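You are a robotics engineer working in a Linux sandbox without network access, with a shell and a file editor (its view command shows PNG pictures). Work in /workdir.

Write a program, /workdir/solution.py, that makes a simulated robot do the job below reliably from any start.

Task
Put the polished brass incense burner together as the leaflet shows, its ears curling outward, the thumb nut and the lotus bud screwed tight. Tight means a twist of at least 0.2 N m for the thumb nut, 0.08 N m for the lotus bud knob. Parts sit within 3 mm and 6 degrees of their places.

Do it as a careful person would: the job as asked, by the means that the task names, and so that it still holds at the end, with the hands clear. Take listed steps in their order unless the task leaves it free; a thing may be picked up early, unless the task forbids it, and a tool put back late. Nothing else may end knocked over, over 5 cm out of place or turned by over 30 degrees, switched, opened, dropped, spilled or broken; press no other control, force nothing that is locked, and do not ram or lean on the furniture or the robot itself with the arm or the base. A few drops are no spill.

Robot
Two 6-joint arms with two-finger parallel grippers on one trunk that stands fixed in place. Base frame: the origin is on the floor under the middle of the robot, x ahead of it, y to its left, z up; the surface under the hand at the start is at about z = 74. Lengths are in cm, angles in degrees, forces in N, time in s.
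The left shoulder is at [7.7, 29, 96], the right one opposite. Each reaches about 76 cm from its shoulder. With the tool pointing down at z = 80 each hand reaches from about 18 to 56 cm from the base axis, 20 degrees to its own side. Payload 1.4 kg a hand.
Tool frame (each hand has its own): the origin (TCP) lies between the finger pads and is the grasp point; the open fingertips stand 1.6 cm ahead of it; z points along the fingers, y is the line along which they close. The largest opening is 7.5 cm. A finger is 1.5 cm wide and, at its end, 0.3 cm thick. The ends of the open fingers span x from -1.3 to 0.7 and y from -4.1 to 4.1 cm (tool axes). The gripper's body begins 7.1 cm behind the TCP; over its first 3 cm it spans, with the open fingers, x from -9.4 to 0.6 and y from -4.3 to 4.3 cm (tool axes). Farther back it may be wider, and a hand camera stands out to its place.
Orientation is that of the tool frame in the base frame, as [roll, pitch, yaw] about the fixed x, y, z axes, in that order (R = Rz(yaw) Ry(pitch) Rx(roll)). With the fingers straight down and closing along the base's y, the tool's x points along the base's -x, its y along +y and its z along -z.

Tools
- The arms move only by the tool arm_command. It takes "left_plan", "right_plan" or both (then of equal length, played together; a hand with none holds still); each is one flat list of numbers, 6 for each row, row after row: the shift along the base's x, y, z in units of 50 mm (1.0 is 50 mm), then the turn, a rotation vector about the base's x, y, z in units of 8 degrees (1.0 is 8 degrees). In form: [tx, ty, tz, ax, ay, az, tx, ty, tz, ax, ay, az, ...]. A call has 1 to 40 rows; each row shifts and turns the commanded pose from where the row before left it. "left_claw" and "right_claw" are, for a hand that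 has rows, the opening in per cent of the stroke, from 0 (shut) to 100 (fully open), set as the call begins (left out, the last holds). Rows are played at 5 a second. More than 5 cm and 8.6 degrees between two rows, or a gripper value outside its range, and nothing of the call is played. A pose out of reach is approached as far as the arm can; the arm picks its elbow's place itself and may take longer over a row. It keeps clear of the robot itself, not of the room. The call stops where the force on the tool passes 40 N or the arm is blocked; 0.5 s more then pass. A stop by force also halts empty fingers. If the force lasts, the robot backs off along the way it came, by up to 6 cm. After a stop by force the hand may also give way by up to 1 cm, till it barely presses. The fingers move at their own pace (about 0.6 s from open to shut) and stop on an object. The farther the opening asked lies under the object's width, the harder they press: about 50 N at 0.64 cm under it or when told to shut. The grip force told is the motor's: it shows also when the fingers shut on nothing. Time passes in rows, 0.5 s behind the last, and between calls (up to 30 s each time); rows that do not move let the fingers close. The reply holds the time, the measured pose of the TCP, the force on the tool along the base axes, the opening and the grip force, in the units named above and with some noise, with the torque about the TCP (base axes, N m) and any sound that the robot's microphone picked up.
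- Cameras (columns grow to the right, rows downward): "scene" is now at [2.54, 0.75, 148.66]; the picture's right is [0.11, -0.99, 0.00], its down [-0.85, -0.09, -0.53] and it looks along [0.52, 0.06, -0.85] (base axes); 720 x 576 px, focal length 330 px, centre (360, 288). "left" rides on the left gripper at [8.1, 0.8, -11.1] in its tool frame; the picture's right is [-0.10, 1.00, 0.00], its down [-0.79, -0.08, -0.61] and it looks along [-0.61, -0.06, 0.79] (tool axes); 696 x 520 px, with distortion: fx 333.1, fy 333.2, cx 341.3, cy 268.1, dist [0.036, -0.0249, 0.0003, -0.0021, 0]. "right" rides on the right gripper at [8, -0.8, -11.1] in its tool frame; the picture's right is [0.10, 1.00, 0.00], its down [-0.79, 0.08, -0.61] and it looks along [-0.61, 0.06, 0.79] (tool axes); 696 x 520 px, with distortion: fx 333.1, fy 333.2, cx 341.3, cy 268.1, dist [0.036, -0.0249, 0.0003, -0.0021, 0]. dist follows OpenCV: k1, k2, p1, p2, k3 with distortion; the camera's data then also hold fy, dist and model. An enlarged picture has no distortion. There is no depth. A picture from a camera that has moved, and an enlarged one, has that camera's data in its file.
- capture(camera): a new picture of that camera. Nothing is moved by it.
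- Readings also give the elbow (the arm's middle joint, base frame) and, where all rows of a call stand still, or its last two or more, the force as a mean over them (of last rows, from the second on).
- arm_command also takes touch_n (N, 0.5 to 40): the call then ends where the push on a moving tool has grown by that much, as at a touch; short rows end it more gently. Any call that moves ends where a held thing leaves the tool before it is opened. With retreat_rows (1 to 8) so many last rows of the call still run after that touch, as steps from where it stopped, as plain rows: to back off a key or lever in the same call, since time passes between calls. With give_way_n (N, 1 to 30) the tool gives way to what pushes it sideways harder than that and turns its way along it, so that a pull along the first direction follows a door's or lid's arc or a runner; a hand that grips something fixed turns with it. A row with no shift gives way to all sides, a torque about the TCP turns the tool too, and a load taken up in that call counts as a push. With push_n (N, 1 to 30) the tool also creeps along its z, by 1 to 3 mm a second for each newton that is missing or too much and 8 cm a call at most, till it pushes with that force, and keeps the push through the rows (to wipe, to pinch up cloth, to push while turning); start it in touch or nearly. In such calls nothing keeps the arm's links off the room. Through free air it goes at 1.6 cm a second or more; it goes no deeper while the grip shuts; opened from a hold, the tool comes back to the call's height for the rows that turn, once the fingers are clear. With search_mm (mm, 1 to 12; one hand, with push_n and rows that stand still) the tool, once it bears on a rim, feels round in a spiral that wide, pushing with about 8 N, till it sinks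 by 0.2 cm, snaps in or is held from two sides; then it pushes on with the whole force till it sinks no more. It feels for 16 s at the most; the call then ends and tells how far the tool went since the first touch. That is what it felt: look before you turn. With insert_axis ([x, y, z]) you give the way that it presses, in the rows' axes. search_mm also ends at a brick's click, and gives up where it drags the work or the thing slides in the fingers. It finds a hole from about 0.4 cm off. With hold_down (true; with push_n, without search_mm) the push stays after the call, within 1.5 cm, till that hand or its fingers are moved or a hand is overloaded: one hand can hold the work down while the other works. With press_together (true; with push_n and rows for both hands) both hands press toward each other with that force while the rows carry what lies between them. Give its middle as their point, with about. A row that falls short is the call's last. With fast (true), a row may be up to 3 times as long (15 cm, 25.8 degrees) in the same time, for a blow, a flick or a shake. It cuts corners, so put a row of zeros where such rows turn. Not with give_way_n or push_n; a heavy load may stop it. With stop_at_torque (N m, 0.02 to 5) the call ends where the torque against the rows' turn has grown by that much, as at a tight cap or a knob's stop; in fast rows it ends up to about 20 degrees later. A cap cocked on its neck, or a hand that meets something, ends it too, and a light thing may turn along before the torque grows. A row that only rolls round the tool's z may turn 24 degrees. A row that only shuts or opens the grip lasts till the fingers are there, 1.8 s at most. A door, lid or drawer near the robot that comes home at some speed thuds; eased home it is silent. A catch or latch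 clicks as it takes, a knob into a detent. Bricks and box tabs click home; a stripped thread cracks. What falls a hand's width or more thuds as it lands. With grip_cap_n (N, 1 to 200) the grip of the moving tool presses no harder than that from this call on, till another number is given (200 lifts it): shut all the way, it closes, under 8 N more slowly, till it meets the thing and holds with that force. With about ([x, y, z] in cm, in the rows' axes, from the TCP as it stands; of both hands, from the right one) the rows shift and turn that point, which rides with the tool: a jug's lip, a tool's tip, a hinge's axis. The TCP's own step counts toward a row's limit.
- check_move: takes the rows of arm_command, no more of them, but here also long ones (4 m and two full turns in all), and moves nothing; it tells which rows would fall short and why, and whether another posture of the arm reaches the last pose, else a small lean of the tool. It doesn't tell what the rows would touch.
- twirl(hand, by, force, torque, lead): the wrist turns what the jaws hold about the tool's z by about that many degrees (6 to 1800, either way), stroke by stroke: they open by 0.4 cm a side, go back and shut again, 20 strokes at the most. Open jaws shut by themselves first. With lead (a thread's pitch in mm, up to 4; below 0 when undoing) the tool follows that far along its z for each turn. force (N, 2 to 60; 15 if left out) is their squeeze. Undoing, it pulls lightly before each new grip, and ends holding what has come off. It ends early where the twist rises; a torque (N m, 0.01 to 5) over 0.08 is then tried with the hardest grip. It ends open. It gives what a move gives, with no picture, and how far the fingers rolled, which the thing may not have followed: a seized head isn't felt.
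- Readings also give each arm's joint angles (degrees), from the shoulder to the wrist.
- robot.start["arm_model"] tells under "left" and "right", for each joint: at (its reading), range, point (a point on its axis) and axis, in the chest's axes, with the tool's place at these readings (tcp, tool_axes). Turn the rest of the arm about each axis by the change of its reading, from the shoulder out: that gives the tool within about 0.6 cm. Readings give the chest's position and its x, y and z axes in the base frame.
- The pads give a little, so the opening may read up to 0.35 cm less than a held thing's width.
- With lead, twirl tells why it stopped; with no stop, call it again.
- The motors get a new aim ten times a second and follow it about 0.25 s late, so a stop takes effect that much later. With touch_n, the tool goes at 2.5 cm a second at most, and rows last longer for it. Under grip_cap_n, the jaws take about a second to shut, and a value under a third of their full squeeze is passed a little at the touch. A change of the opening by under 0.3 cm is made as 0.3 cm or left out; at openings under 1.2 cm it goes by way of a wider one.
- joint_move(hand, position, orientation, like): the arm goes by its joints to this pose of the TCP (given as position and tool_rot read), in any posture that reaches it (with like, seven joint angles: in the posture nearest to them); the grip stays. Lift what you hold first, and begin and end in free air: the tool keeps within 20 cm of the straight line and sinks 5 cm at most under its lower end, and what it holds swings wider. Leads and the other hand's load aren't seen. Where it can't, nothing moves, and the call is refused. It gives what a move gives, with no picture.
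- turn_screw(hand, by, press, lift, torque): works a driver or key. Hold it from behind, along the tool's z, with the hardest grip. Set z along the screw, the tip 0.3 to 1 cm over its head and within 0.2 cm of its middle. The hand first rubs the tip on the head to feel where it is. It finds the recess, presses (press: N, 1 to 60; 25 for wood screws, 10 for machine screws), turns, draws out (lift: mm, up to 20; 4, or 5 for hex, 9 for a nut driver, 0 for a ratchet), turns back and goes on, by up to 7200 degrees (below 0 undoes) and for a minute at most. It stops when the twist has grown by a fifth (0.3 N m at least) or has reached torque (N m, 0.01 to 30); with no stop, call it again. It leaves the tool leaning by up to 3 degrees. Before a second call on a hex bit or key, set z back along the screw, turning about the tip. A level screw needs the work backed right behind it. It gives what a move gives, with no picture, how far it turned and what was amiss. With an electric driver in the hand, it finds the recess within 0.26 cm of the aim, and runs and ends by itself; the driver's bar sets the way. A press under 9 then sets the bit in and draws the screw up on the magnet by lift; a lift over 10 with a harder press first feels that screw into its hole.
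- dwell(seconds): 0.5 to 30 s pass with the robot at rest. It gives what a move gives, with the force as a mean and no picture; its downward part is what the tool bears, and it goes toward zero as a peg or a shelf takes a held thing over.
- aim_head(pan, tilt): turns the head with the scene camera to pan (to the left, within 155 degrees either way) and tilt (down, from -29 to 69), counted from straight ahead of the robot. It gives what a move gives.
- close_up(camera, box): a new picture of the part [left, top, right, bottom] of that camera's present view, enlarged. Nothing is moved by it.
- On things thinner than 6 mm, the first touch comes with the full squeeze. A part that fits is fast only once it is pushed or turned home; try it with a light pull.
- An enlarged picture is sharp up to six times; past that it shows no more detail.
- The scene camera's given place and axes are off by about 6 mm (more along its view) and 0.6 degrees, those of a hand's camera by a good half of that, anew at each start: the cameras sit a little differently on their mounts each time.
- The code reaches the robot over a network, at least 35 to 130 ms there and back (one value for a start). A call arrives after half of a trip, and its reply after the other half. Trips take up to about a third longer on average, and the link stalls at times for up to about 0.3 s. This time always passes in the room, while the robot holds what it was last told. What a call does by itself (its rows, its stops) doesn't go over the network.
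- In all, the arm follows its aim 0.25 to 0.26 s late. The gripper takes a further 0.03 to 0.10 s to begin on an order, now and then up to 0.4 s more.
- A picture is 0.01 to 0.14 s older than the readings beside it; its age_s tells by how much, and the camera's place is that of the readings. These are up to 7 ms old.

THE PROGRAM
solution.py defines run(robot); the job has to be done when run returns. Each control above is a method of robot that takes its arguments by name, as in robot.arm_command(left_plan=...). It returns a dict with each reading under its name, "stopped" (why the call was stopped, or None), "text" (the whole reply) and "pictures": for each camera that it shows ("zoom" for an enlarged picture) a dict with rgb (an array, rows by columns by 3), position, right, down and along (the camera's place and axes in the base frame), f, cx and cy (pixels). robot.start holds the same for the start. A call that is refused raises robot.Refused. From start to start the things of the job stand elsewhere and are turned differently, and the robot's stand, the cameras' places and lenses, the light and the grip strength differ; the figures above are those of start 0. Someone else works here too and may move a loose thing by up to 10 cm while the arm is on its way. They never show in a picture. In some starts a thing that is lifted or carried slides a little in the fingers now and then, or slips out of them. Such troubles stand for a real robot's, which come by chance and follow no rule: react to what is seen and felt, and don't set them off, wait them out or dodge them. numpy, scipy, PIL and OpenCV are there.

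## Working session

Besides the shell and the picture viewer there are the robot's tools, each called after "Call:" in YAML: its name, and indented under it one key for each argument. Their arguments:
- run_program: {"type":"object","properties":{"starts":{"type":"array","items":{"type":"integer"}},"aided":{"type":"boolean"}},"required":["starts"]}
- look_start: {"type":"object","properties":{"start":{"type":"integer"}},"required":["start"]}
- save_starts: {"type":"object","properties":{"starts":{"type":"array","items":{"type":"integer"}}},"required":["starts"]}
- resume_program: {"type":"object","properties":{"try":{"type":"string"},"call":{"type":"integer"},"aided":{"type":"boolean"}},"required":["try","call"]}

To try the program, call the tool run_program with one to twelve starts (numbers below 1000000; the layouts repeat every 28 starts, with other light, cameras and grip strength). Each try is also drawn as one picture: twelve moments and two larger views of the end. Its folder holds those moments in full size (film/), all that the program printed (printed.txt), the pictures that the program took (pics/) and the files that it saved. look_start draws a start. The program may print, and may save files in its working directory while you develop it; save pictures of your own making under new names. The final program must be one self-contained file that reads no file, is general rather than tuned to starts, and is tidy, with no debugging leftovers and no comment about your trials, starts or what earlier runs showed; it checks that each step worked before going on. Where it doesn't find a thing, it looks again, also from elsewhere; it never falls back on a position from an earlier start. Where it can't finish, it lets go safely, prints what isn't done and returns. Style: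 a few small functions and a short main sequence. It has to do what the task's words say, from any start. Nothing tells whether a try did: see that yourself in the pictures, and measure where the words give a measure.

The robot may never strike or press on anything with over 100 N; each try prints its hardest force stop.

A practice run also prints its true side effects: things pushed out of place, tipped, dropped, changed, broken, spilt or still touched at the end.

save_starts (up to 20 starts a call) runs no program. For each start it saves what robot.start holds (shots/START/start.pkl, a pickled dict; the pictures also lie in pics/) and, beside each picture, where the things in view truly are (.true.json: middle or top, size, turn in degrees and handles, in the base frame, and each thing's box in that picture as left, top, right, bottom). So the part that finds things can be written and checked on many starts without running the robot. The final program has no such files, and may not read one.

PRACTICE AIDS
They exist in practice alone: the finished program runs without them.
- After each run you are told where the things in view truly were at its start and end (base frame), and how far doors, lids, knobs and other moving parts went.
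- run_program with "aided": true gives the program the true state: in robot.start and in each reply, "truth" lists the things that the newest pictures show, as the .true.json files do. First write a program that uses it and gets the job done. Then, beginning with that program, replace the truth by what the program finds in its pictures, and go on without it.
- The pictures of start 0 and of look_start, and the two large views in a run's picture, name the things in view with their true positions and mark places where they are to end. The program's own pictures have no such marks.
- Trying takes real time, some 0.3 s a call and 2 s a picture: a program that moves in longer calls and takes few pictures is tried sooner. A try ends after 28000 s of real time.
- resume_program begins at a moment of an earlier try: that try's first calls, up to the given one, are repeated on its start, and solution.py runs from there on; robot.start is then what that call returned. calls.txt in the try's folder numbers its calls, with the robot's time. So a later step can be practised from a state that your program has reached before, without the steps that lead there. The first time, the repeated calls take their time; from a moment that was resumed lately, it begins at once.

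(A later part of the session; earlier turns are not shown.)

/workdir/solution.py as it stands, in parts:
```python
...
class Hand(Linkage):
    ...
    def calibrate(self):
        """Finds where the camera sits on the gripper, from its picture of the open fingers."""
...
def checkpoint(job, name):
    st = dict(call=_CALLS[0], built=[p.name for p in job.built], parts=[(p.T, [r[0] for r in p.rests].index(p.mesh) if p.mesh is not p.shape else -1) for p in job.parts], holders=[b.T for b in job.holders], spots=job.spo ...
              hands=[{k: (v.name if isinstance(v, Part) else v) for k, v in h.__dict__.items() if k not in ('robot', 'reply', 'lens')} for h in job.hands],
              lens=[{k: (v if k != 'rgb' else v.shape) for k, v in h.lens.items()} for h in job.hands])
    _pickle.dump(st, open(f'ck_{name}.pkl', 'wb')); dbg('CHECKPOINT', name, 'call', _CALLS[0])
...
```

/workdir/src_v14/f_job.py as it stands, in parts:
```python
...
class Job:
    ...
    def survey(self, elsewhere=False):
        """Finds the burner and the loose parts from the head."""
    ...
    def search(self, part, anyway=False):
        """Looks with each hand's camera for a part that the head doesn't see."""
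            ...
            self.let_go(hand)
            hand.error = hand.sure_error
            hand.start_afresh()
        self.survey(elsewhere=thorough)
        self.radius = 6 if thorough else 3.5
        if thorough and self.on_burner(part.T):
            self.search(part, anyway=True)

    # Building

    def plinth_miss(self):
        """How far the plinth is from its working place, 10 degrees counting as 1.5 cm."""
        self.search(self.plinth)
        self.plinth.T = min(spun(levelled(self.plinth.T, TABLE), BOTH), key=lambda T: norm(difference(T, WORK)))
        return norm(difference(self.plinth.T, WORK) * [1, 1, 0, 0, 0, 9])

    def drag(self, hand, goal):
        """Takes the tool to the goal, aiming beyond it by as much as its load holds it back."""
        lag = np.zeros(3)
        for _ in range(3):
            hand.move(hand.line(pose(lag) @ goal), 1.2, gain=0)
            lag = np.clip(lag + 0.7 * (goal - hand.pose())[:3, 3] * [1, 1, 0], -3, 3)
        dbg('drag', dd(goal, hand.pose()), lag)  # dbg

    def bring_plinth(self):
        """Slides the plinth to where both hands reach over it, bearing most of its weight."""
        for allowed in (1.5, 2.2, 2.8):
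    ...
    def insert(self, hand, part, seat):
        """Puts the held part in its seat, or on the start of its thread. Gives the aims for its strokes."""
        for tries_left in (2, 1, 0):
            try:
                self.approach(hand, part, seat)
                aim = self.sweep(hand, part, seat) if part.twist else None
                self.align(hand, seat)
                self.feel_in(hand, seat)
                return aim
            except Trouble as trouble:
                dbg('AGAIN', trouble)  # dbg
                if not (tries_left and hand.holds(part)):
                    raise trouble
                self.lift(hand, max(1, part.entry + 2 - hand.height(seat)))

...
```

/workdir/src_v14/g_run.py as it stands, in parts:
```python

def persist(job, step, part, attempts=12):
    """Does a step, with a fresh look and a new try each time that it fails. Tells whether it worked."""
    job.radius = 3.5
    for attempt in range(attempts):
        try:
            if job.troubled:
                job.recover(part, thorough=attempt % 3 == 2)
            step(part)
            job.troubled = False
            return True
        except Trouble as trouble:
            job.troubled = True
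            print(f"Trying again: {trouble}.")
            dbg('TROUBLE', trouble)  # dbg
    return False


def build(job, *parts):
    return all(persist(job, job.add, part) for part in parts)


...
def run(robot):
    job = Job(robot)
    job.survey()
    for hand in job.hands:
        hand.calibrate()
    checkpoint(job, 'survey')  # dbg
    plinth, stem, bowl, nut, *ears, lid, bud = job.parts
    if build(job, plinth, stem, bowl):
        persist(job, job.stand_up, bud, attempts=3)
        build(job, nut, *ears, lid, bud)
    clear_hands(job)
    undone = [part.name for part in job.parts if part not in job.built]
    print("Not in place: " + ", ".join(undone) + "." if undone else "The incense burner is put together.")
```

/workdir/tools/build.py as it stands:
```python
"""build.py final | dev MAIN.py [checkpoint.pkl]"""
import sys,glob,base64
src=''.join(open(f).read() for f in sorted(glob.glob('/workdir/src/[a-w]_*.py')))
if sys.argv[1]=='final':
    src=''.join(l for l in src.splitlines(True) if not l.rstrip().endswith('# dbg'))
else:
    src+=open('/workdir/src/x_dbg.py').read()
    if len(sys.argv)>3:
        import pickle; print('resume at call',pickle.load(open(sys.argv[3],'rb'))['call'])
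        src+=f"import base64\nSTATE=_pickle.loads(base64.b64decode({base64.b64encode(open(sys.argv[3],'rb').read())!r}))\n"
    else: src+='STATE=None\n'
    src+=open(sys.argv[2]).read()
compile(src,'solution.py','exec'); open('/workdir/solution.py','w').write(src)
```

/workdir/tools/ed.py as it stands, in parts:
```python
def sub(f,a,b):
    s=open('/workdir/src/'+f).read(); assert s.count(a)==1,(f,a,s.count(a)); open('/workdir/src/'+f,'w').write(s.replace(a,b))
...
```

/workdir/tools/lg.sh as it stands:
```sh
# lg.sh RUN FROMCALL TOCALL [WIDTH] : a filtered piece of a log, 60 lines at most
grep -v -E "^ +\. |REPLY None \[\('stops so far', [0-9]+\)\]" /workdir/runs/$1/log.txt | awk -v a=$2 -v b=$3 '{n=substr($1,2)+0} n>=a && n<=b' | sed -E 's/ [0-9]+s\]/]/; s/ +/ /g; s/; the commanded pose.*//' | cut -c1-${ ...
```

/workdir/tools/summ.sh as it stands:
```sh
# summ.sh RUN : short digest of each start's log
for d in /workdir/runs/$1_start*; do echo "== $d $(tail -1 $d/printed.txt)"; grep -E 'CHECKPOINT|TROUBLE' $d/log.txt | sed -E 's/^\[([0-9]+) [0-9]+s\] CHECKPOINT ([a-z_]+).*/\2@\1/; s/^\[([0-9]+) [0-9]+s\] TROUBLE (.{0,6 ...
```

```bash
cd /workdir; sh tools/summ.sh 059 | cut -c1-420; for s in 118 124 100 117 122 110 105 103; do echo "$s $(grep -E 'stroke|confirm' runs/059_start$s/log.txt | awk '/stroke/{printf "%s ", $5} /confirm/{printf "| "}' | sed 's/\(190 \)\{11\}/11x /g')"; echo "   z: $(grep -E ' drift' runs/059_start$s/log.txt | sed -E 's/.*drift \[//; s/\]//' | awk '{printf "%s ", $3}')";  echo "   xy: $(grep -E ' drift' runs/059_start$s/log.txt | sed -E 's/.*drift \[//; s/\]//' | awk '{printf "%.1f ", sqrt($1*$1+$2*$2)}')"; done
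```

```text
== /workdir/runs/059_start100 The incense burner is put together.
survey@9 plinth@32 stem@72 <<88 the left arm was stopped in row 9 (left hand): the held thin>> bowl@130 thumb_nut@281 first_ear@312 second_ear@344 lid@377 lotus_bud@510 
== /workdir/runs/059_start103 The incense burner is put together.
survey@9 plinth@32 stem@66 bowl@100 thumb_nut@257 first_ear@290 second_ear@321 lid@350 lotus_bud@485 
== /workdir/runs/059_start105 The incense burner is put together.
survey@9 <<12 the plinth is not where it was>> plinth@67 stem@101 bowl@132 thumb_nut@266 first_ear@301 second_ear@345 lid@372 lotus_bud@538 
== /workdir/runs/059_start110 The incense burner is put together.
survey@9 plinth@33 stem@68 <<102 the left arm was stopped in row 7 (left hand): the held thin>> <<115 the bowl is not where it was>> bowl@187 <<343 the right arm falls short of where it should go>> thumb_nut@393 first_ear@427 second_ear@461 lid@492 lotus_bud@629 
== /workdir/runs/059_start117 The incense burner is put together.
survey@9 plinth@33 stem@68 bowl@101 <<120 the lotus bud is not where it was>> thumb_nut@286 first_ear@325 second_ear@358 lid@386 lotus_bud@552 
== /workdir/runs/059_start118 The incense burner is put together.
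survey@9 plinth@32 stem@68 bowl@99 thumb_nut@270 <<309 the first ear is not in the fingers>> first_ear@365 second_ear@396 lid@423 lotus_bud@573 
== /workdir/runs/059_start122 The incense burner is put together.
survey@9 <<20 the left arm was stopped in row 34 (left hand): the arm was >> plinth@53 stem@87 bowl@117 thumb_nut@270 first_ear@304 second_ear@341 lid@368 lotus_bud@503 
== /workdir/runs/059_start124 The incense burner is put together.
survey@9 plinth@32 stem@70 bowl@103 thumb_nut@273 first_ear@304 <<315 the left arm was stopped in row 8 (left hand): the held thin>> second_ear@390 lid@430 lotus_bud@564 
118 | | 11x 110 21 14 | | | | 11x 102 27 4 | 
   z: 0.08 0.09 0.1 0.08 0.12 0.05 0. 0.06 0.11 0.11 -0.04 0.19 0.15 0.24 0.22 0.02 0.02 0.03 -0.02 -0.11 0. -0.15 -0.01 -0.02 -0.03 -0.04 
   xy: 0.2 0.2 0.0 0.2 0.1 0.1 0.1 0.1 0.1 0.0 0.1 0.4 0.3 0.1 0.2 0.1 0.1 0.0 0.1 0.1 0.1 0.2 0.1 0.1 0.1 0.1 
124 | | 11x 109 17 4 | | | | 11x 104 18 17 | 
   z: 0.21 0.17 0.06 -0.11 -0.06 -0.05 -0.12 -0.15 -0.08 0.03 -0.04 0.22 0.08 0.31 0.2 0.06 0.01 0.06 -0.07 0.05 -0. 0.02 -0.02 0.05 -0.06 -0.1 
   xy: 0.3 0.1 0.1 0.1 0.1 0.1 0.1 0.1 0.2 0.1 0.1 0.2 0.1 0.1 0.0 0.1 0.0 0.1 0.1 0.1 0.1 0.1 0.1 0.1 0.1 0.3 
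100 | | 11x 107 18 7 | | | | 11x 103 27 7 | 
   z: 0.12 0.1 0.02 0. 0.06 0.01 -0.05 -0.04 0. -0.02 -0.07 0.11 0.04 0.16 0.05 -0. 0.02 -0.01 -0.1 -0.08 0.04 0.01 0.03 0.07 0.2 0.06 
   xy: 0.2 0.1 0.1 0.1 0.1 0.0 0.1 0.1 0.1 0.1 0.0 0.3 0.1 0.2 0.1 0.0 0.1 0.1 0.0 0.2 0.1 0.0 0.0 0.1 0.3 0.2 
117 | | 11x 104 21 20 | | | | 11x 96 22 14 | 
   z: 0.11 0.18 0.13 0.07 0.08 0.01 0.08 0.05 0.02 0.08 0.06 0.01 0.04 0.23 0.2 0.1 0.03 0. -0.02 -0. -0.01 -0.03 -0.04 -0.02 -0.02 -0.01 
   xy: 0.1 0.1 0.1 0.0 0.0 0.0 0.1 0.1 0.0 0.1 0.1 0.1 0.2 0.0 0.2 0.1 0.0 0.1 0.0 0.1 0.2 0.0 0.0 0.1 0.2 0.2 
122 | | 11x 103 18 7 | | | | 11x 96 25 23 | 
   z: 0.3 0.12 0.14 -0. 0.09 -0.01 -0.08 -0.03 -0.02 -0.07 -0.02 0.08 0.07 0.14 0.05 0.07 0.09 0.02 0.02 -0.02 0. 0.09 0.01 -0.02 0.01 0. 
   xy: 0.2 0.2 0.0 0.1 0.2 0.1 0.1 0.0 0.1 0.1 0.1 0.4 0.3 0.2 0.1 0.0 0.1 0.1 0.1 0.3 0.2 0.1 0.1 0.1 0.4 0.3 
110 | | 11x 107 19 17 14 | | | | 11x 94 23 4 | 
   z: 0.1 0.15 0.1 0.13 0.06 0.04 0.01 0.09 -0.03 0.05 0.07 0.01 -0.07 -0.1 0.22 0.14 0. 0.03 0.02 -0.02 -0.05 0.1 0.04 -0. 0.02 0.14 0.08 
   xy: 0.2 0.1 0.1 0.1 0.1 0.1 0.0 0.2 0.1 0.1 0.2 0.2 0.2 0.1 0.1 0.1 0.0 0.1 0.1 0.0 0.2 0.1 0.2 0.1 0.1 0.2 0.1 
105 | | 11x 104 19 13 | | | | 11x 96 22 16 | 
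   z: 0.37 0.18 0.05 0.12 0.11 0.06 -0.01 0.02 -0.08 0.1 0.04 0.25 0.13 0.17 0.09 -0.02 0.03 0.05 0.04 0.07 0.09 -0.04 -0.03 -0.01 0.05 -0.05 
   xy: 0.2 0.1 0.0 0.1 0.1 0.2 0.1 0.1 0.0 0.1 0.2 0.3 0.1 0.1 0.1 0.1 0.1 0.1 0.1 0.3 0.1 0.1 0.1 0.1 0.3 0.3 
103 | | 11x 104 18 7 | | | | 11x 89 21 36 | 
   z: 0.32 0.19 0.21 0.08 -0.03 0.08 0. -0.01 0.07 -0.02 0.02 0.28 0.24 0.24 0.06 -0.11 -0.06 -0.08 -0. 0.06 0.13 0.07 0.02 0. 0.2 0.1 
   xy: 0.2 0.1 0.1 0.1 0.1 0.2 0.1 0.0 0.0 0.1 0.0 0.4 0.2 0.2 0.1 0.1 0.1 0.1 0.0 0.1 0.1 0.1 0.1 0.1 0.4 0.2 
```

```bash
cd /workdir; sh tools/lg.sh 059_start110 322 395 230 | grep -v drift; echo; sh tools/lg.sh 059_start118 270 366 160 | grep -v sink
```

```text
[327] stroke 0.21 190 [2.4, 1.7, 3.5] [0.4, -0.13, 0.04] 2.62 
[334] stroke 0.16 190 [3.8, 1.5, 4.2] [0.24, 0.03, 0.09] 2.62 
[341] REPLY stopped in row 16 (right hand): the torque grew by the amount asked
[341] stroke 0.11 107 [0.1, 1.1, 0.2] [-0.12, -0.11, -0.06] 2.62 
[343] REPLY None [('right hand out of reach, approached as far as the arm can', "row 1 (row 1: the arm can't take that pose from this posture; short by 0.0 cm and 3.0 degrees)")]
[343] TROUBLE the right arm falls short of where it should go
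[353] burner [-0.25 -0.02 -0.01 -0.39 0.4 -0.85]
[353] survey 58 [('thumb ', [28.0, -8.0, 84.0, 1.0]), ('first ', [57.0, -19.0, 78.0, 1.0]), ('second', [57.0, -10.0, 78.0, 1.0]), ('lid', [43.0, -11.0, 78.0, 1.0]), ('lotus ', [36.0, 5.0, 76.0, 1.0])]
[359] observe [0.86 0.78] [0.8 0.81] jump [-0.16 0.18 0.03 -0.11 0.22 -0.7 ] slid 
[363] observe [0.79 0.75] [0.78 0.78] jump [ 0.39 0.19 -0.09 0.13 0.45 0.21] slid 
[366] observe [0.8 0.76] [0.84 0.77] jump [-0.21 0.01 0.02 -0.12 0.03 -0.52] slid 
[369] observe [0.85 0.76] [0.84 0.79] jump [-0.13 -0.33 0.07 0.01 -0.38 0.31] slid 
[373] REPLY stopped in row 3 (right hand): the torque grew by the amount asked
[373] stroke 0.13 19 [-0.4, 2.6, 1.7] [0.26, -0.37, -0.14] 2.62 
[380] REPLY stopped in row 3 (right hand): the torque grew by the amount asked
[380] stroke 0.12 17 [-0.3, 2.3, 2.4] [0.34, -0.33, -0.11] 2.65 
[387] REPLY stopped in row 4 (right hand): the torque grew by the amount asked
[387] stroke 0.12 14 [0.2, 1.7, 0.9] [0.23, -0.33, -0.06] 2.59 
[393] observe [0.84 0.77] [0.83 0.8 ] jump [-0.02 0.06 -0.03 0.1 -0.02 0.17] slid 
[393] confirm [-0.01 -0.1 0.14 -1.13 0.39 -0.08] 
[393] CHECKPOINT thumb_nut call 393
[393] plan first ear 0.75 right 0 use 0 [ -5 62 50 47 -52 10] [ 2 15 105 58 -53 -15] [ 31. -14. 83.] [0. 0. 1.]

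[270] observe [0.86 0.79] [0.84 0.82] jump [-0.09 0.17 -0.01 0.19 -0.17 0.33] slid 
[270] confirm [ 0.03 -0.07 0.1 -1.6 0.28 -0.52] 
[270] CHECKPOINT thumb_nut call 270
[270] plan first ear 0.7 right 1 use 0 [ 28 57 66 17 57 -16] [-42 53 79 64 -49 -22] [ 35. -36. 76.] [ 0. -1. -0.3]
[274] look first ear 0.74 jump [ 2.15 -1.06 -0.12 0.24 0.81 1.32] part [ 58.33 -22.14 77.93] [0. 0.05 1. ] 0.003 
[274] plan first ear 0.7 right 1 use 0 [ 30 55 70 19 60 -11] [-39 49 87 54 -49 -15] [ 35. -36. 76.] [ 0. -1. -0.3]
[277] look first ear 0.75 jump [-0.2 -0.06 -0.04 0.12 0.13 -0.3 ] part [ 58.32 -22.14 77.93] [0. 0.05 1. ] -0.001 
[277] plan first ear 0.7 right 1 use 0 [30 60 58 35 61 -3] [-38 53 79 65 -48 -19] [ 35. -36. 76.] [ 0. -1. -0.3]
[279] look first ear 0.77 jump [ 0.14 0.01 -0.03 0.08 -0.12 -0.49] part [ 58.32 -22.14 77.93] [0. 0.05 1. ] -0.001 
[281] grip first ear 2.2 56.9 [ 0.06 0.1 0.17 0.14 -0.34 -0.16]
[283] draw [-0.02 -0.05 2.26 -0.14 0.29 0.14]
[284] lift 2.2 [ 0.09 -0.12 -0.68 0.79 0.16 0.69]
[294] look first ear 0.85 jump [-0.81 -0.62 1.52 -0.06 -0.29 -1.42] part [ 36.26 -39.92 74.26] [-0.17 -0.99 -0. ] 1.0 
[294] plan first ear 0.7 right 0 use 1 [ -5 25 113 40 -11 -84] [ 90 59 147 -93 62 -160] [25. -2. 83.] [ 0. -0. 1.]
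[297] look first ear 0.96 jump [-2.55 1.39 1.13 -0.4 0.9 -0.79] part [ 36.81 -39.25 74.37] [-0.18 -0.98 0.02] 1.0 
[297] plan first ear 0.7 right 0 use 1 [ -7 31 106 40 -11 -86] [ 87 60 140 -90 58 -162] [25. -2. 83.] [ 0. -0. 1.]
[300] look first ear 0.91 jump [ 0.18 -0.2 0.03 0.63 1.61 -0.69] part [ 36.81 -39.25 74.38] [-0.18 -0.98 -0. ] 1.0 
[300] plan first ear 0.7 right 0 use 1 [ -6 29 109 38 -11 -87] [ 87 63 140 -95 57 -163] [25. -2. 83.] [ 0. -0. 1.]
[302] look first ear 0.89 jump [-0.3 0.07 0.01 0.83 -1.44 0.44] part [ 36.82 -39.24 74.37] [-0.18 -0.98 -0. ] 1.0 
[308] grip first ear 0.0 43.6 [ 0.95 -0.29 0.62 -0.78 -2.19 -0.47]
[309] no grip 0.0 43.4 [-1.5, -0.4, 6.0]
[309] TROUBLE the first ear is not in the fingers
[318] burner [-0.27 -0.23 -0.06 -0.23 0.63 -1.34]
[318] survey 53 [('first ', [40.0, -39.0, 75.0, -0.0]), ('second', [59.0, -31.0, 78.0, 1.0]), ('lid', [44.0, -24.0, 78.0, 1.0]), ('lotus ', [24.0, 9.0, 76.0, 1.
[318] plan first ear 0.7 right 0 use 1 [-16 34 98 48 1 87] [ 83 49 147 -108 58 -2] [25. -2. 83.] [0. 0. 1.]
[321] look first ear 0.91 jump [ 1.89 -1.12 1.64 2.1 -2.53 -1.68] part [ 40.43 -39.11 74.71] [-0.21 -0.98 -0.01] 1.0 
[321] plan first ear 0.7 right 0 use 1 [-14 34 102 45 4 87] [ 85 62 149 -125 58 -7] [25. -2. 83.] [0. 0. 1.]
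[324] look first ear 0.9 jump [ 0.06 0.13 -0.39 -2.07 0.5 0.01] part [ 40.43 -39.11 74.68] [-0.21 -0.98 -0.01] 1.0 
[324] plan first ear 0.7 right 0 use 1 [-15 34 102 46 2 86] [ 84 57 151 -118 57 -3] [25. -2. 83.] [0. 0. 1.]
[326] look first ear 0.85 jump [ 0.12 -0.21 -0.18 0.84 -0.21 0.26] part [ 40.45 -39.09 74.56] [-0.21 -0.98 -0.04] 0.999 
[330] grip first ear 0.8 57.2 [ 0.11 -0.08 -0.33 -0.04 -0.34 -0.13]
[331] lift 0.8 [-0.02 0.23 -0.3 0.06 0. -0.12]
[331] meeting 1.09 1.09 (array([42., -5., 87.]), array([ 25., 25., 93., 27., -29., 4.]))
[332] plan first ear 1.09 left 0 use 0 [-18 47 64 63 50 -94] [-35 -2 131 13 28 -68] [25. -2. 83.] [0. 0. 1.]
[335] look first ear 0.87 jump [-0.89 0.69 -0.96 -0.03 0.53 -2.6 ] part [43.62 -2.71 88.17] [0.78 0.29 0.55] 0.704 
[335] plan first ear 1.09 left 0 use 0 [-18 45 65 60 49 -99] [-37 -3 130 13 25 -72] [25. -2. 83.] [0. 0. 1.]
[337] look first ear 0.85 jump [ 0. -0.14 0.15 -0.07 0.17 0.02] part [43.61 -2.71 88.17] [0.78 0.29 0.55] 0.704 
[339] grip first ear 2.22 57.0 [ 0.01 0.02 -0.02 -0.08 0.18 0. ]
[348] observe [0.82 0.84] [0.84 0.85] jump [ 0.85 -0.5 0.52 0.97 1.41 -1.12] slid [-0.09 -0.03 -0.19 -0.81 -0.15 1.43]
[351] observe [0.77 0.83] [0.86 0.85] jump [-0.1 0.06 -0.02 -0.4 -0.04 -0.21] slid [ 0.05 -0.02 -0.06 0.25 -0.12 -0.34]
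[351] miss [ 0.19 -0.05 -0.08] [ 0.64 -0.34 -0.27]
[355] rub [ 0.1 0.05 1.5 0.2 -0.16 0.35]
[360] observe [0.77 0.81] [0.81 0.82] jump [ 0.1 0.06 0.05 -0.1 -0.06 0.1 ] slid [ 0.03 0.13 -0.12 -1.35 0.06 0.09]
[360] seated [-0.03 0.02 0.07 0.59 0.57 -0.15] 
[365] observe [0.81 0.82] [0.82 0.86] jump [-0.11 -0.04 -0.1 -0.03 -0.1 -0.06] slid 
[365] confirm [-0.04 0.01 0.06 -3.11 -0.27 0.04] 
[365] CHECKPOINT first_ear call 365
[365] plan second ear 0.25 right 0 use 0 [-17 61 53 47 -52 5] [ 3 3 122 37 -50 -1] [ 31. -14. 83.] [0. 0. 1.]
```

```bash
cd /workdir; python3 tools/build.py final; wc -l solution.py; awk 'length>135' solution.py | head; grep -n -i -E "dbg|truth|pickle|open\(|start[0-9]|trial|debug|TODO" solution.py | head; python3 - <<'E'
import ast,re,collections
src=open('solution.py').read(); t=ast.parse(src)
names=collections.Counter(re.findall(r'[A-Za-z_][A-Za-z_0-9]*',src))
for n in ast.walk(t):
    if isinstance(n,(ast.FunctionDef,ast.ClassDef)) and names[n.name]<2: print('unused def',n.name)
    if isinstance(n,ast.Name) and isinstance(n.ctx,ast.Store) and names[n.id]<2: print('unused name',n.id)
    if isinstance(n,ast.Attribute) and isinstance(n.ctx,ast.Store) and names[n.attr]<2: print('unused attr',n.attr)
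    if isinstance(n,ast.alias) and names[(n.asname or n.name).split('.')[0]]<2: print('unused import',n.name)
for f in ast.walk(t):
    if isinstance(f,ast.FunctionDef):
        loads={n.id for n in ast.walk(f) if isinstance(n,ast.Name) and isinstance(n.ctx,ast.Load)}
        st={n.id for n in ast.walk(f) if isinstance(n,ast.Name) and isinstance(n.ctx,ast.Store)}|{a.arg for a in f.args.args}
        for u in st-loads-{'_','self'}: print('unused local',f.name,u)
print(sorted([(f.end_lineno-f.lineno+1,f.name) for f in ast.walk(t) if isinstance(f,ast.FunctionDef)])[-8:])
E
sed -n 1,385p solution.py
```

```text
1675 solution.py
[(21, 'find'), (21, 'screw'), (22, 'observe'), (22, 'pick'), (22, 'play'), (23, 'best_grasp'), (26, 'fit'), (30, 'see_loose')]
"""Puts the brass incense burner together with two soft arms and their cameras.

Every part is known by its shape. Its pose comes from matching the shape's edges to pictures, first of the head camera
and then of the hand cameras, which also tell where the hands truly are. Lengths are in cm, poses are 4 x 4 matrices.
"""
from collections import namedtuple
from itertools import chain, product

import cv2
import numpy as np
from scipy.spatial import cKDTree
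from scipy.spatial.transform import Rotation as Rot

X, Y, Z = np.eye(3)
DOWN = np.diag([-1.0, 1.0, -1.0])


def pose(place=(0, 0, 0), rotation=np.eye(3)):
    T = np.eye(4)
    T[:3, :3], T[:3, 3] = rotation, place
    return T


def turn(axis, degrees):
    return Rot.from_rotvec(unit(axis) * np.radians(degrees)).as_matrix()


def unit(v):
    return v / (np.linalg.norm(v, axis=-1, keepdims=True) + 1e-12)


def apply(T, points):
    return np.asarray(points, float) @ T[:3, :3].T + T[:3, 3]


def nudged(T, step):
    """T shifted by step[:3] and turned about its own origin by the rotation vector step[3:] (radians)."""
    return pose(T[:3, 3] + step[:3], Rot.from_rotvec(step[3:]).as_matrix() @ T[:3, :3])


def difference(A, B):
    """The step that takes pose A to pose B."""
    return np.r_[B[:3, 3] - A[:3, 3], Rot.from_matrix(B[:3, :3] @ A[:3, :3].T).as_rotvec()]


def about(point, rotation):
    return pose(point, rotation) @ pose(-point)


def raised(T, height):
    return pose(height * Z) @ T


def backed(T, distance):
    return T @ pose(-distance * Z)


inv = np.linalg.inv
norm = np.linalg.norm


# Shapes and pictures

def lathe(profile, n=48):
    a = np.arange(n) * 2 * np.pi / n
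    return np.array([np.c_[r * np.cos(a), r * np.sin(a), np.full(n, z)] for r, z in profile])


def capped(rings):
    rings = np.array(rings, float)
    return np.array([rings[0] * 0 + rings[0].mean(0), *rings, rings[-1] * 0 + rings[-1].mean(0)])


def box(x, y, z0, z1, at=0.0):
    return capped([[(at + i * x / 2, j * y / 2, z) for i, j in ((1, 1), (-1, 1), (-1, -1), (1, -1))] for z in (z0, z1)])


class Mesh:
    """A shape made of stacks of rings, with its edges and a cloud of points on its surface.
    Its lugs are stacks too: they alone show how an otherwise round shape is turned."""

    def __init__(self, *stacks, lugs=()):
        self.stacks, self.lugs, faces, edges = (*stacks, *lugs), lugs, [], []
        for P in self.stacks:
            Q = np.roll(P, -1, 1)
            N = unit(np.cross(Q[1:] - P[:-1], P[1:] - Q[:-1]))
            faces += [np.stack(t, 2).reshape(-1, 3, 3) for t in ((P[:-1], Q[:-1], Q[1:]), (P[:-1], Q[1:], P[1:]))]
            edges += [np.stack(e, 2).reshape(-1, 4, 3) for e in
                      ((P[1:-1], Q[1:-1], N[:-1], N[1:]), (P[:-1], P[1:], np.roll(N, 1, 1), N))]
        self.faces, self.edges = np.concatenate(faces), np.concatenate(edges)
        self.sharp = (self.edges[:, 2] * self.edges[:, 3]).sum(1) < 0.8
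        points = np.linspace(self.edges[:, 0], self.edges[:, 1], 12).reshape(-1, 3)
        self.cloud = points[np.unique(np.round(points / 0.8), axis=0, return_index=True)[1]]
        self.middle, extent = (points.min(0) + points.max(0)) / 2, np.ptp(points, axis=0)
        self.size, self.breadth = extent.max(), max(extent[:2].min(), 2.5)


class Body:
    def __init__(self, mesh, T=None):
        self.mesh, self.T, self.mover = mesh, T, self

    def cloud(self):
        return apply(self.T, self.mesh.cloud)

    def middle(self):
        return apply(self.T, self.mesh.middle)


class Rider:
    """A shape that rides with the camera of a view: the fingers, or what they hold."""

    def __init__(self, view, mesh, T):
        self.mover, self.mesh, self.offset = view, mesh, inv(view.T) @ T

    @property
    def T(self):
        return self.mover.T @ self.offset


class View:
    """A picture without distortion and the pose T of its camera."""

    def __init__(self, picture):
        U, _, V = np.linalg.svd(np.array([picture[k] for k in ("right", "down", "along")], float).T)
        self.read = self.T = pose(picture["position"], U @ V)
        self.f, self.centre = picture["f"], np.array([picture["cx"], picture["cy"]]) - 0.5
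        self.rgb = np.asarray(picture["rgb"]).astype(np.float32)
        self.size = np.array(self.rgb.shape[1::-1])
        r, g, b = cv2.split(cv2.GaussianBlur(self.rgb, (0, 0), 1.0) + 14)
        self.features = np.dstack([np.sqrt(r + g + b) / 12, 1.3 * (g - b) / (g + b), 1.3 * (r - g) / (r + g)])
        self.maps = {}

    def pixels(self, points):
        return self.centre + self.f * ((points - self.T[:3, 3]) @ self.T[:3, :2]) / self.depth(points)[..., None]

    def depth(self, points):
        return np.maximum((points - self.T[:3, 3]) @ self.T[:3, 2], 0.5)

    def at_height(self, pixels, z):
        rays = (pixels - self.centre) / self.f @ self.T[:3, :2].T + self.T[:3, 2]
        return self.T[:3, 3] + rays * (z - self.T[2, 3]) / np.minimum(rays[..., 2:], -0.01)

    def normals(self, points, directions):
        d = unit(self.pixels(points + 0.01 * directions) - self.pixels(points))
        return np.c_[-d[:, 1], d[:, 0]]

    def unhidden(self, points, faces):
        """Which points lie in the picture and behind none of the triangles."""
        uv, t, z = self.pixels(points), self.pixels(faces), self.depth(faces)
        seen = ((uv > 4) & (uv < self.size - 5)).all(1)
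        e1, e2 = t[:, 1] - t[:, 0], t[:, 2] - t[:, 0]
        area = e1[:, 0] * e2[:, 1] - e1[:, 1] * e2[:, 0]
        front = (area < -1e-3) & (z.min(1) > 1)
        t, z, e1, e2, area = t[front], z[front], e1[front], e2[front], area[front]
        low, high, u, v = t.min(1), t.max(1), uv[:, :1], uv[:, 1:]
        i, j = np.nonzero((u >= low[:, 0]) & (u <= high[:, 0]) & (v >= low[:, 1]) & (v <= high[:, 1]))
        d = uv[i] - t[j, 0]
        a = (d[:, 0] * e2[j, 1] - d[:, 1] * e2[j, 0]) / area[j]
        b = (e1[j, 0] * d[:, 1] - e1[j, 1] * d[:, 0]) / area[j]
        nearness = (1 - a - b) / z[j, 0] + a / z[j, 1] + b / z[j, 2]
        seen[i[(a > -1e-3) & (b > -1e-3) & (a + b < 1.001) & (nearness * (self.depth(points)[i] - 0.15) > 1)]] = False
        return seen

    def edge_maps(self, shrink):
        """Edge strength in eight directions, in the picture shrunk by that factor."""
        if shrink not in self.maps:
            small = cv2.resize(self.features, None, fx=1 / shrink, fy=1 / shrink, interpolation=cv2.INTER_AREA)
            gy, gx = np.gradient(small, axis=(0, 1))
            s = [norm(gx * np.cos(a) + gy * np.sin(a), axis=2) for a in np.arange(8) * np.pi / 8]
            s = np.array([cv2.GaussianBlur((e / (e + 0.05)).astype(np.float32), (0, 0), 0.7) for e in s])
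            self.maps[shrink] = np.pad(s - 0.7 * np.roll(s, 4, 0), ((0, 0), (64, 64), (64, 64)))
        return self.maps[shrink]


def visible(view, body, others, count=600):
    """Points along those edges of the body that the view should show, and their directions, in the body's frame."""
    a, b, n1, n2 = body.mesh.edges.transpose(1, 0, 2)
    ray = apply(inv(body.T), view.T[:3, 3]) - a
    front1, front2 = (ray * n1).sum(1) > 0, (ray * n2).sum(1) > 0
    drawn = (front1 != front2) | (body.mesh.sharp & front1)
    a, b = a[drawn], b[drawn]
    length = norm(view.pixels(apply(body.T, a)) - view.pixels(apply(body.T, b)), axis=1)
    total = np.cumsum(length)
    at = np.arange(1, total[-1], max(3.0, total[-1] / count))
    i = np.searchsorted(total, at)
    points = b[i] + (a - b)[i] * ((total[i] - at) / length[i])[:, None]
    faces = np.concatenate([apply(o.T, o.mesh.faces) for o in {body, *others}])
    seen = view.unhidden(apply(body.T, points), faces)
    return points[seen], unit(b - a)[i][seen]


def nearest_edges(view, body, points, directions, reach):
    """For each point: its pixel, its normal, and the offset and strength of the likeliest edge within reach pixels."""
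    world = apply(body.T, points)
    uv, n = view.pixels(world), view.normals(world, directions @ body.T[:3, :3].T)
    t = np.arange(-int(reach) - 3, int(reach) + 4)
    line, along = uv[:, None] + t[:, None] * n[:, None], 1.5 * n[:, None, ::-1] * [1, -1]
    f = sum(cv2.remap(view.features, np.float32(line + k * along), None, cv2.INTER_LINEAR, borderMode=cv2.BORDER_REPLICATE)
            for k in (-1, 0, 1)) / 3
    s = norm(f[:, 2:] - f[:, :-2], axis=2)
    s, t = s / (s + 0.08), t[2:-2]
    a, b, c = s[:, :-2], s[:, 1:-1], s[:, 2:]
    merit = b * ((b >= a) & (b > c)) * np.exp(-(t / reach) ** 2)
    i, k = np.arange(len(s)), merit.argmax(1)
    a, b, c = a[i, k], b[i, k], c[i, k]
    offset = t[k] + np.clip(0.5 * (c - a) / (2 * b - a - c + 1e-9), -0.5, 0.5)
    return uv, n, offset, np.where(merit[i, k] > 0, np.clip((b - 0.15) / 0.45, 0, 1), 0)


def doubt(across, up, tilt, yaw):
    return np.r_[across, across, up, np.radians([tilt, tilt, yaw])]


class Match:
    """From how many edge points the pictures (rows) show of the bodies (columns), and how many they should."""

    def __init__(self, shown, expected):
        self.share, self.support = shown.sum() / (expected.sum() + 3), (shown - 0.4 * expected).sum()
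        self.of_views, self.of_bodies = (shown.sum(axis) / (expected.sum(axis) + 3) for axis in (1, 0))


def fit(views, bodies, loose, others=(), reaches=(16, 8, 4, 2.5)):
    """Moves the loose bodies and views, given as {thing: doubt}, till the bodies' edges match the pictures."""
    index = {thing: slice(6 * i, 6 * i + 6) for i, thing in enumerate(loose)}
    first = [thing.T for thing in loose]
    prior = np.concatenate(list(loose.values())) ** -2.0
    for reach in reaches:
        pairs = [(i, j, view, body, *visible(view, body, [*bodies, *others])) for i, view in enumerate(views)
                 for j, body in enumerate(bodies) if {view, body.mover} & index.keys() and body.mover is not view]
        for _ in range(4):
            H, g = np.diag(prior), prior * np.concatenate([difference(thing.T, T) for thing, T in zip(loose, first)])
            counts = np.zeros((2, len(views), len(bodies)))
            for i, j, view, body, points, directions in (pair for pair in pairs if len(pair[-1]) > 3):
                uv, n, offset, strength = nearest_edges(view, body, points, directions, reach)
                world = apply(body.T, points)
                G = np.c_[view.f * n, -((uv - view.centre) * n).sum(1)] @ view.T[:3, :3].T / view.depth(world)[:, None]
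                J = np.zeros((len(world), len(g)))
                for thing, sign in ((body.mover, 1), (view, -1)):
                    if thing in index:
                        J[:, index[thing]] = sign * np.c_[G, np.cross(world - thing.T[:3, 3], G)]
                weight = strength / (reach ** 2 + (2.5 * offset) ** 2)
                H, g = H + J.T @ (J * weight[:, None]), g + J.T @ (weight * offset)
                counts[:, i, j] = strength[np.abs(offset) < 1.5].sum(), len(points)
            step = np.linalg.solve(H, g)
            for thing in loose:
                thing.T = nudged(thing.T, step[index[thing]])
    return Match(*counts)


def best_fit(views, bodies, thing, guesses, leeway, others, reaches):
    """Fits one of the views or bodies where it is, then from one guess after the other till one matches clearly. Keeps the best."""
    first, tries = thing.T, []
    for thing.T in chain([first, first], guesses):
        tries.append((fit(views, bodies, {thing: leeway}, others, reaches if tries else reaches[-2:]), thing.T))
        if tries[-1][0].share > 0.7:
            break
    match, thing.T = max(tries, key=lambda t: t[0].support + 25 * (t is tries[0]))
    return match


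def outline(view, bodies, others):
    """Points along the bodies' edges that the view should show, and their directions."""
    edges = [(body.T, *visible(view, body, [*bodies, *others], 200)) for body in bodies]
    return np.concatenate([np.stack([apply(T, points), directions @ T[:3, :3].T]) for T, points, directions in edges], axis=1)


def best_shift(view, body, edges, radius):
    """How well edges near the body match at best when they are shifted across the view by up to radius cm, and that shift."""
    scale = view.f / view.depth(body.middle())
    shrink = max(1, round(scale * radius / 40 + 0.5), round(scale * body.mesh.size / 130))
    if edges.shape[1] < 10:
        return 0.0, np.zeros(3)
    n, pixels = view.normals(*edges), np.clip(view.pixels(edges[0]), 0, view.size - shrink - 1)
    bins = np.round(np.arctan2(n[:, 1], n[:, 0]) * 8 / np.pi).astype(int) % 8
    maps, r = view.edge_maps(shrink), int(scale * radius / shrink) + 1
    corners = ((pixels + 0.5) / shrink).astype(int) + 64 - r
    score = sum(maps[b, v:v + 2 * r + 1, u:u + 2 * r + 1] for b, (u, v) in zip(bins, corners)) / (len(bins) + 10)
    v, u = np.unravel_index(score.argmax(), score.shape)
    return float(score.max()), view.T[:3, :2] @ [u - r, v - r] * shrink / scale


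def likeliest(view, body, poses, others, radius):
    """The poses, each shifted to where the body's edges match best, the likeliest first."""
    bodies = [Body(body.mesh, T) for T in poses]
    matches = [(*best_shift(view, body, outline(view, [body], others), radius), body.T) for body in bodies]
    return [pose(shift) @ T for _, shift, T in sorted(matches, key=lambda match: -match[0])]


# The parts. Each one's frame has its origin in the middle of its foot and z upward, as it sits in the burner.

TABLE = 74.0
PAD = 0.7  # how far ahead of the TCP the fingers hold
LIGHT = 4  # N, the push that lets a thread take


def mouth(x, y, z, at=0.0):
    return box(x, y, z, z + 0.005, at)[1:]


def stud(r, z0, z1):
    return lathe([(0, z0), (r, z0), (r, z1 - 0.1), (r - 0.08, z1), (0, z1)], 16)


def turned(profile):
    return lathe([(0, profile[0][1]), *profile, (0, profile[-1][1])])


def spun(T, angles):
    """T turned about its own z by each of the angles."""
    return [T @ pose(rotation=turn(Z, angle)) for angle in angles]


def grasps(pads, leans):
    """Tool poses that close along the y of one of the pads' frames, leaning from its z by each of the angles."""
    return [T @ pose(rotation=turn(Y, angle) @ DOWN) @ pose(-PAD * Z) for T in pads for angle in leans]


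def within(degrees, of=0):
    return range(of - degrees, of + degrees + 1, 5)


def resting(mesh, rotation, yaws):
    """Poses in which the shape, turned so, rests on z = 0 with its middle over the origin."""
    points = mesh.faces.reshape(-1, 3) @ rotation.T
    T = pose(-np.r_[(rotation @ mesh.middle)[:2], points[:, 2].min()], rotation)
    return [pose(rotation=turn(Z, yaw)) @ T for yaw in yaws]


class Part(Body):
    """weight: N. width: across the grip. holds: grasps for its seat, offers: those that hold it out to the other hand, and
    carries: others; each is the tool's pose, or a pair of that as the fingers close and as they then hold. symmetry: the turns
    about its z that leave it alike. rests: the ways it stands or lies, as (shape, rotation, yaws), and props: other ways it
    may be found. lays: the rotations it can be set down in. seat: its pose on its base, and entry: how far above that it
    meets the base. twist (N m) and press (N): what screws it tight. proud: how far it stands up between the fingers."""

    def __init__(self, name, shape, weight, width, holds, symmetry, rests, lays, base=None, seat=None, entry=0, twist=0, press=0,
                 offers=(), carries=(), props=(), proud=0):
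        super().__init__(shape)
        self.name, self.shape, self.weight, self.width, self.proud = name, shape, weight, width, proud
        self.takes, self.grasps = np.stack([np.broadcast_to(hold, (2, 4, 4)) for hold in (*holds, *offers, *carries)], axis=1)
        self.uses = np.repeat([SEAT, OFFER, CARRY], [len(holds), len(offers), len(carries)])
        self.thinnest = min(width, np.ptp(shape.cloud[:, 1]))
        self.symmetry, self.rests, self.props, self.lays = symmetry, rests, props, lays
        self.base, self.seat, self.entry, self.twist, self.press = base, seat, entry, twist, press
        self.flat, self.small = self.thinnest < width / 2, shape.size < 5
        self.reversible = any(rest[1] is OVER for rest in rests)


SEAT, OFFER, CARRY = range(3)
ROUND, HALF, BOTH, ANY = range(0, 360, 15), range(0, 180, 15), (0, 180), (0,)
UP, LYING, SLUMPED, OVER = (turn(Y, angle) for angle in (0, 90, 98.5, 180))
FINGER = np.array([[(x1, y1, z), (x0, y1, z), (x0, y0, z), (x1, y0, z)] for z, x0, x1, y0, y1 in (
    (-5.7, -9.0, 0.52, 0.37, 2.6), (-3.27, -4.82, 0.55, 0.2, 1.6), (-1.57, -3.12, 0.62, 0.06, 0.78),
    (-0.07, -1.91, 0.56, 0, 0.5), (1.45, -0.58, 0.54, 0, 0.27))])
HOLDER = apply(pose(rotation=turn(Y, -3)), box(2.54, 2.32, 0, 1.8))


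def fingers(gap):
    finger = FINGER + gap / 2 * Y
    return [capped(finger), capped(finger[:, ::-1] * [1, -1, 1])]


def make_plinth():
    """Held by its post."""
    shape = Mesh(box(13.95, 9.87, 0, 1.3), box(11.48, 7.61, 1.3, 2.02), box(1.18, 0.62, 2.02, 8.05), stud(0.29, 8.05, 10.04))
    holds = grasps(spun(pose(5.5 * Z), range(0, 360, 90)), within(55))
    return Part("plinth", shape, 14, 0.9, holds, ANY, [(shape, UP, HALF)], [], proud=3)


def make_stem(plinth):
    """Held by its upper flange."""
    shape = Mesh(turned([(2.69, 0), (2.69, 0.4), (1.48, 0.97), (1.32, 1.5), (1.735, 1.5), (1.735, 2.67), (1.3, 2.67), (1.56, 3.23),
                         (2.09, 3.69), (2.1, 4)]), mouth(1.27, 0.77, 4))
    rests = [(shape, UP, HALF), (shape, SLUMPED, ROUND), (shape, OVER, ANY)]
    return Part("stem", shape, 3.6, 4.2, grasps(spun(pose(3.75 * Z), range(0, 360, 30)), within(135)), BOTH, rests, [UP, SLUMPED],
                plinth, pose(2.07 * Z), 7.97)


def make_bowl(plinth):
    """Held by its rim. Far away, the fingers may meet the rim askew, and the bowl rights itself in them."""
    profile = [(2.2, 0), (3.58, 0.5), (4.59, 1.08), (5.21, 1.75), (5.73, 2.35), (5.9, 2.95), (5.86, 3.55), (5.57, 4.15), (4.96, 4.73),
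               (4.64, 5.12), (4.75, 6.6), (4.37, 6.6), (4.45, 5.18), (5.2, 4.1), (5.45, 3.1), (5, 2), (3.9, 1.2), (1.33, 0.9),
               (1.33, 2.48)]
    lugs = [stack for side in (-1, 1) for stack in (box(1.8, 1.17, 2.57, 4.75, 6.5 * side), mouth(1.08, 0.62, 4.75, 6.7 * side))]
    shape = Mesh(turned(profile), mouth(1.2, 0.72, 2.48), lugs=lugs)
```

```bash
cd /workdir; python3 - <<'E'
import sys; sys.path.insert(0,'tools')
from ed import *
sub('f_job.py','''    # Building

''','''    # Building

    def prepare(self, part):
        """Looks over the table, learns where the hands' cameras sit, and makes sure of the first part."""
        self.survey()
        for hand in self.hands:
            hand.calibrate()
        self.search(part)
        checkpoint(self, 'survey')  # dbg

''')
f='g_run.py'
sub(f,'''    job.survey()
    for hand in job.hands:
        hand.calibrate()
    checkpoint(job, 'survey')  # dbg
''','')
sub(f,"    if build(job, plinth, stem, bowl):","    if persist(job, job.prepare, plinth) and build(job, plinth, stem, bowl):")
sub(f,'''        except Trouble as trouble:
            job.troubled = True''','''        except (*SETBACKS, job.robot.Refused) as trouble:
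            job.troubled = True''')
sub(f,'''            except Trouble as trouble:
                print(f"While''','''            except (*SETBACKS, job.robot.Refused) as trouble:
                print(f"While''')
sub(f,'''def persist(''','''# The main sequence

SETBACKS = Trouble, ValueError, IndexError  # the last two arise where a picture or a plan turns out empty


def persist(''')
E
python3 tools/build.py final; tail -52 solution.py; cat src/c_z_find.py; rm -rf src_v15; cp -r src src_v15; cp solution.py v/solution_final_v15.py; md5sum solution.py
```

```text
        if part is self.plinth:
            self.bring_plinth()
        elif self.placed:
            self.resume(part)
        else:
            self.install(part)
        self.built.append(part)


# The main sequence

SETBACKS = Trouble, ValueError, IndexError  # the last two arise where a picture or a plan turns out empty


def persist(job, step, part, attempts=12):
    """Does a step, with a fresh look and a new try each time that it fails. Tells whether it worked."""
    job.radius = 3.5
    for attempt in range(attempts):
        try:
            if job.troubled:
                job.recover(part, thorough=attempt % 3 == 2)
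            step(part)
            job.troubled = False
            return True
        except (*SETBACKS, job.robot.Refused) as trouble:
            job.troubled = True
            print(f"Trying again: {trouble}.")
    return False


def build(job, *parts):
    return all(persist(job, job.add, part) for part in parts)


def clear_hands(job):
    for hand in job.hands:
        for step in (job.let_go, job.park):
            try:
                step(hand)
            except (*SETBACKS, job.robot.Refused) as trouble:
                print(f"While drawing back, {trouble}.")


def run(robot):
    job = Job(robot)
    plinth, stem, bowl, nut, *ears, lid, bud = job.parts
    if persist(job, job.prepare, plinth) and build(job, plinth, stem, bowl):
        persist(job, job.stand_up, bud, attempts=3)
        build(job, nut, *ears, lid, bud)
    clear_hands(job)
    undone = [part.name for part in job.parts if part not in job.built]
    print("Not in place: " + ", ".join(undone) + "." if undone else "The incense burner is put together.")


# Finding the parts on the table

def brass(view):
    """1 where the picture shows brass over the table."""
    hue, saturation, value = cv2.split(cv2.cvtColor(cv2.GaussianBlur(view.rgb, (0, 0), 1.0), cv2.COLOR_RGB2HSV))
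    x, y, _ = view.at_height(np.indices(view.size).T, TABLE).transpose(2, 0, 1)
    golden = (hue > 26) & (hue < 68) & (saturation > np.where(value > 235, 0.15, 0.35)) & (value > 45)
    return np.float32(golden & (x > 16) & (x < 74) & (y > -60) & (y < 65))


def silhouette(view, body, margin=0.0):
    mask = np.zeros(view.size[::-1], np.uint8)
    for face in np.int32(view.pixels(apply(body.T, body.mesh.faces)) + 0.5):
        cv2.fillConvexPoly(mask, face, 1)
    width = 2 * round(margin * view.f / view.depth(body.middle())) + 1
    return cv2.dilate(mask, np.ones((width, width), np.uint8)) > 0


def is_brass(view, mask, body):
    """Whether the body shows some brass, which an ear that mirrors the red board does along its edge alone."""
    return mask[silhouette(view, body)].sum() * (view.depth(body.middle()) / view.f) ** 2 > 0.6


def brass_spots(view, mask, size):
    """The pixels round which the mask looks most like a lone patch of that size."""
    width = size * view.f / view.depth(view.at_height(view.size / 2, TABLE))
    near, around = (cv2.GaussianBlur(mask, (0, 0), k * width) for k in (0.3, 0.6))
    merit, spots = np.where(near > 0.1, 2 + near - (1.6 if size < 4 else 0.6) * around, 0).astype(np.float32), []
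    while merit.max() > 0 and len(spots) < 2 + 25 / size:
        spots.append(cv2.minMaxLoc(merit)[3])
        cv2.circle(merit, spots[-1], int(max(0.6 * width, 40)), 0, -1)
    return np.array(spots).reshape(-1, 2)


def match(view, mask, mesh, T):
    """Fits the shape, starting from T and resting on the table. Gives a score and its pose."""
    body = Body(mesh, T)
    for reaches in ((8, 5), (4, 3, 2)):
        middle = body.middle()
        height = middle[2] - body.cloud()[:, 2].min() + TABLE + 0.4
        body.T = pose(view.at_height(view.pixels(middle), height) - middle) @ body.T
        shown = fit([view], [body], {body: doubt(1, 0.3, 4 if mesh.size > 9 else 8, 20)}, (), reaches).share
    beyond = mask[silhouette(view, body, 0.8) & ~silhouette(view, body, 0.2)].sum() / (mask[silhouette(view, body)].sum() + 1)
    return (shown - min(beyond, 1) / 2) * is_brass(view, mask, body), body.T


def find(view, mask, last, rests, props=()):
    """The shape and pose that best match a brass patch, of the last known ones and of the ways a thing may rest or,
    less likely, be propped. The pose is None if none does."""
    spots = [spot for spot in brass_spots(view, mask, rests[0][0].breadth) if view.at_height(spot, TABLE + 3)[0] < 68]
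    matches = [(0.5, rests[0][0], None)]
    if last.T is not None:
        score, T = match(view, mask, last.mesh, last.T)
        matches.append((score + 0.05, last.mesh, T))
    for count, (mesh, rotation, yaws) in enumerate([*rests, *props]):
        if max(m[0] for m in matches) > 0.75 and (mesh.size > 5 or len(matches) == 2):
            break
        lying = resting(mesh, rotation, yaws)
        height = apply(lying[0], mesh.middle)[2]
        poses = [pose(view.at_height(spot, TABLE + 0.4 + height) - height * Z) @ T for spot in spots for T in lying]
        for T in likeliest(view, Body(mesh), poses, (), 1.5 + 0.3 * mesh.size)[:4]:
            score, T = match(view, mask, mesh, T)
            matches.append((score - 0.06 * (count >= len(rests)), mesh, T))
    _, mesh, T = max(matches, key=lambda m: m[0])
    dbg('find', np.round(sorted([m[0] for m in matches])[::-1][:3], 2), level=2)  # dbg
    if T is not None:
        mask[silhouette(view, Body(mesh, T), 0.4)] = 0
    return mesh, T


def head_view(robot):
    """The table in four enlarged pictures of the head camera, joined into one."""
    robot.aim_head(pan=0, tilt=58)
    whole = View(robot.capture(camera="scene")["pictures"]["scene"])
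    corners = np.array([(80, 72, TABLE), (45, -50, TABLE), (17, 0, TABLE)])
    (left, top), (right, _), (_, bottom) = whole.pixels(corners).astype(int).tolist()
    width = (right - left) // 10 * 5
    height = width * 4 // 5
    tiles = [[robot.close_up(camera="scene", box=[u, v, u + width, v + height])["pictures"]["zoom"] for u in (left, left + width)]
             for v in (top, top + height)]
    rgb = np.vstack([np.hstack([tile["rgb"] for tile in row]) for row in tiles])
    return View({**tiles[0][0], "rgb": rgb[:len(rgb) * (bottom - top) // (2 * height)]})


def bare_spots(view):
    """Places where the view shows the bare green table."""
    hue, saturation, _ = cv2.split(cv2.cvtColor(view.rgb, cv2.COLOR_RGB2HSV))
    bare = cv2.erode(np.uint8((hue > 75) & (hue < 200) & (saturation > 0.1)), np.ones((9, 9), np.uint8))
    ring = 3 * np.array([turn(Z, angle) @ X for angle in ROUND] + [0 * X])
    return [p for p in np.mgrid[26:48:5, -40:51:5, TABLE:TABLE + 1].reshape(3, -1).T
            if bare[tuple(np.clip(view.pixels(p + ring), 0, view.size - 1).astype(int).T[::-1])].all()]
2fb7ace34de9890785811f6b5a433027  solution.py
```

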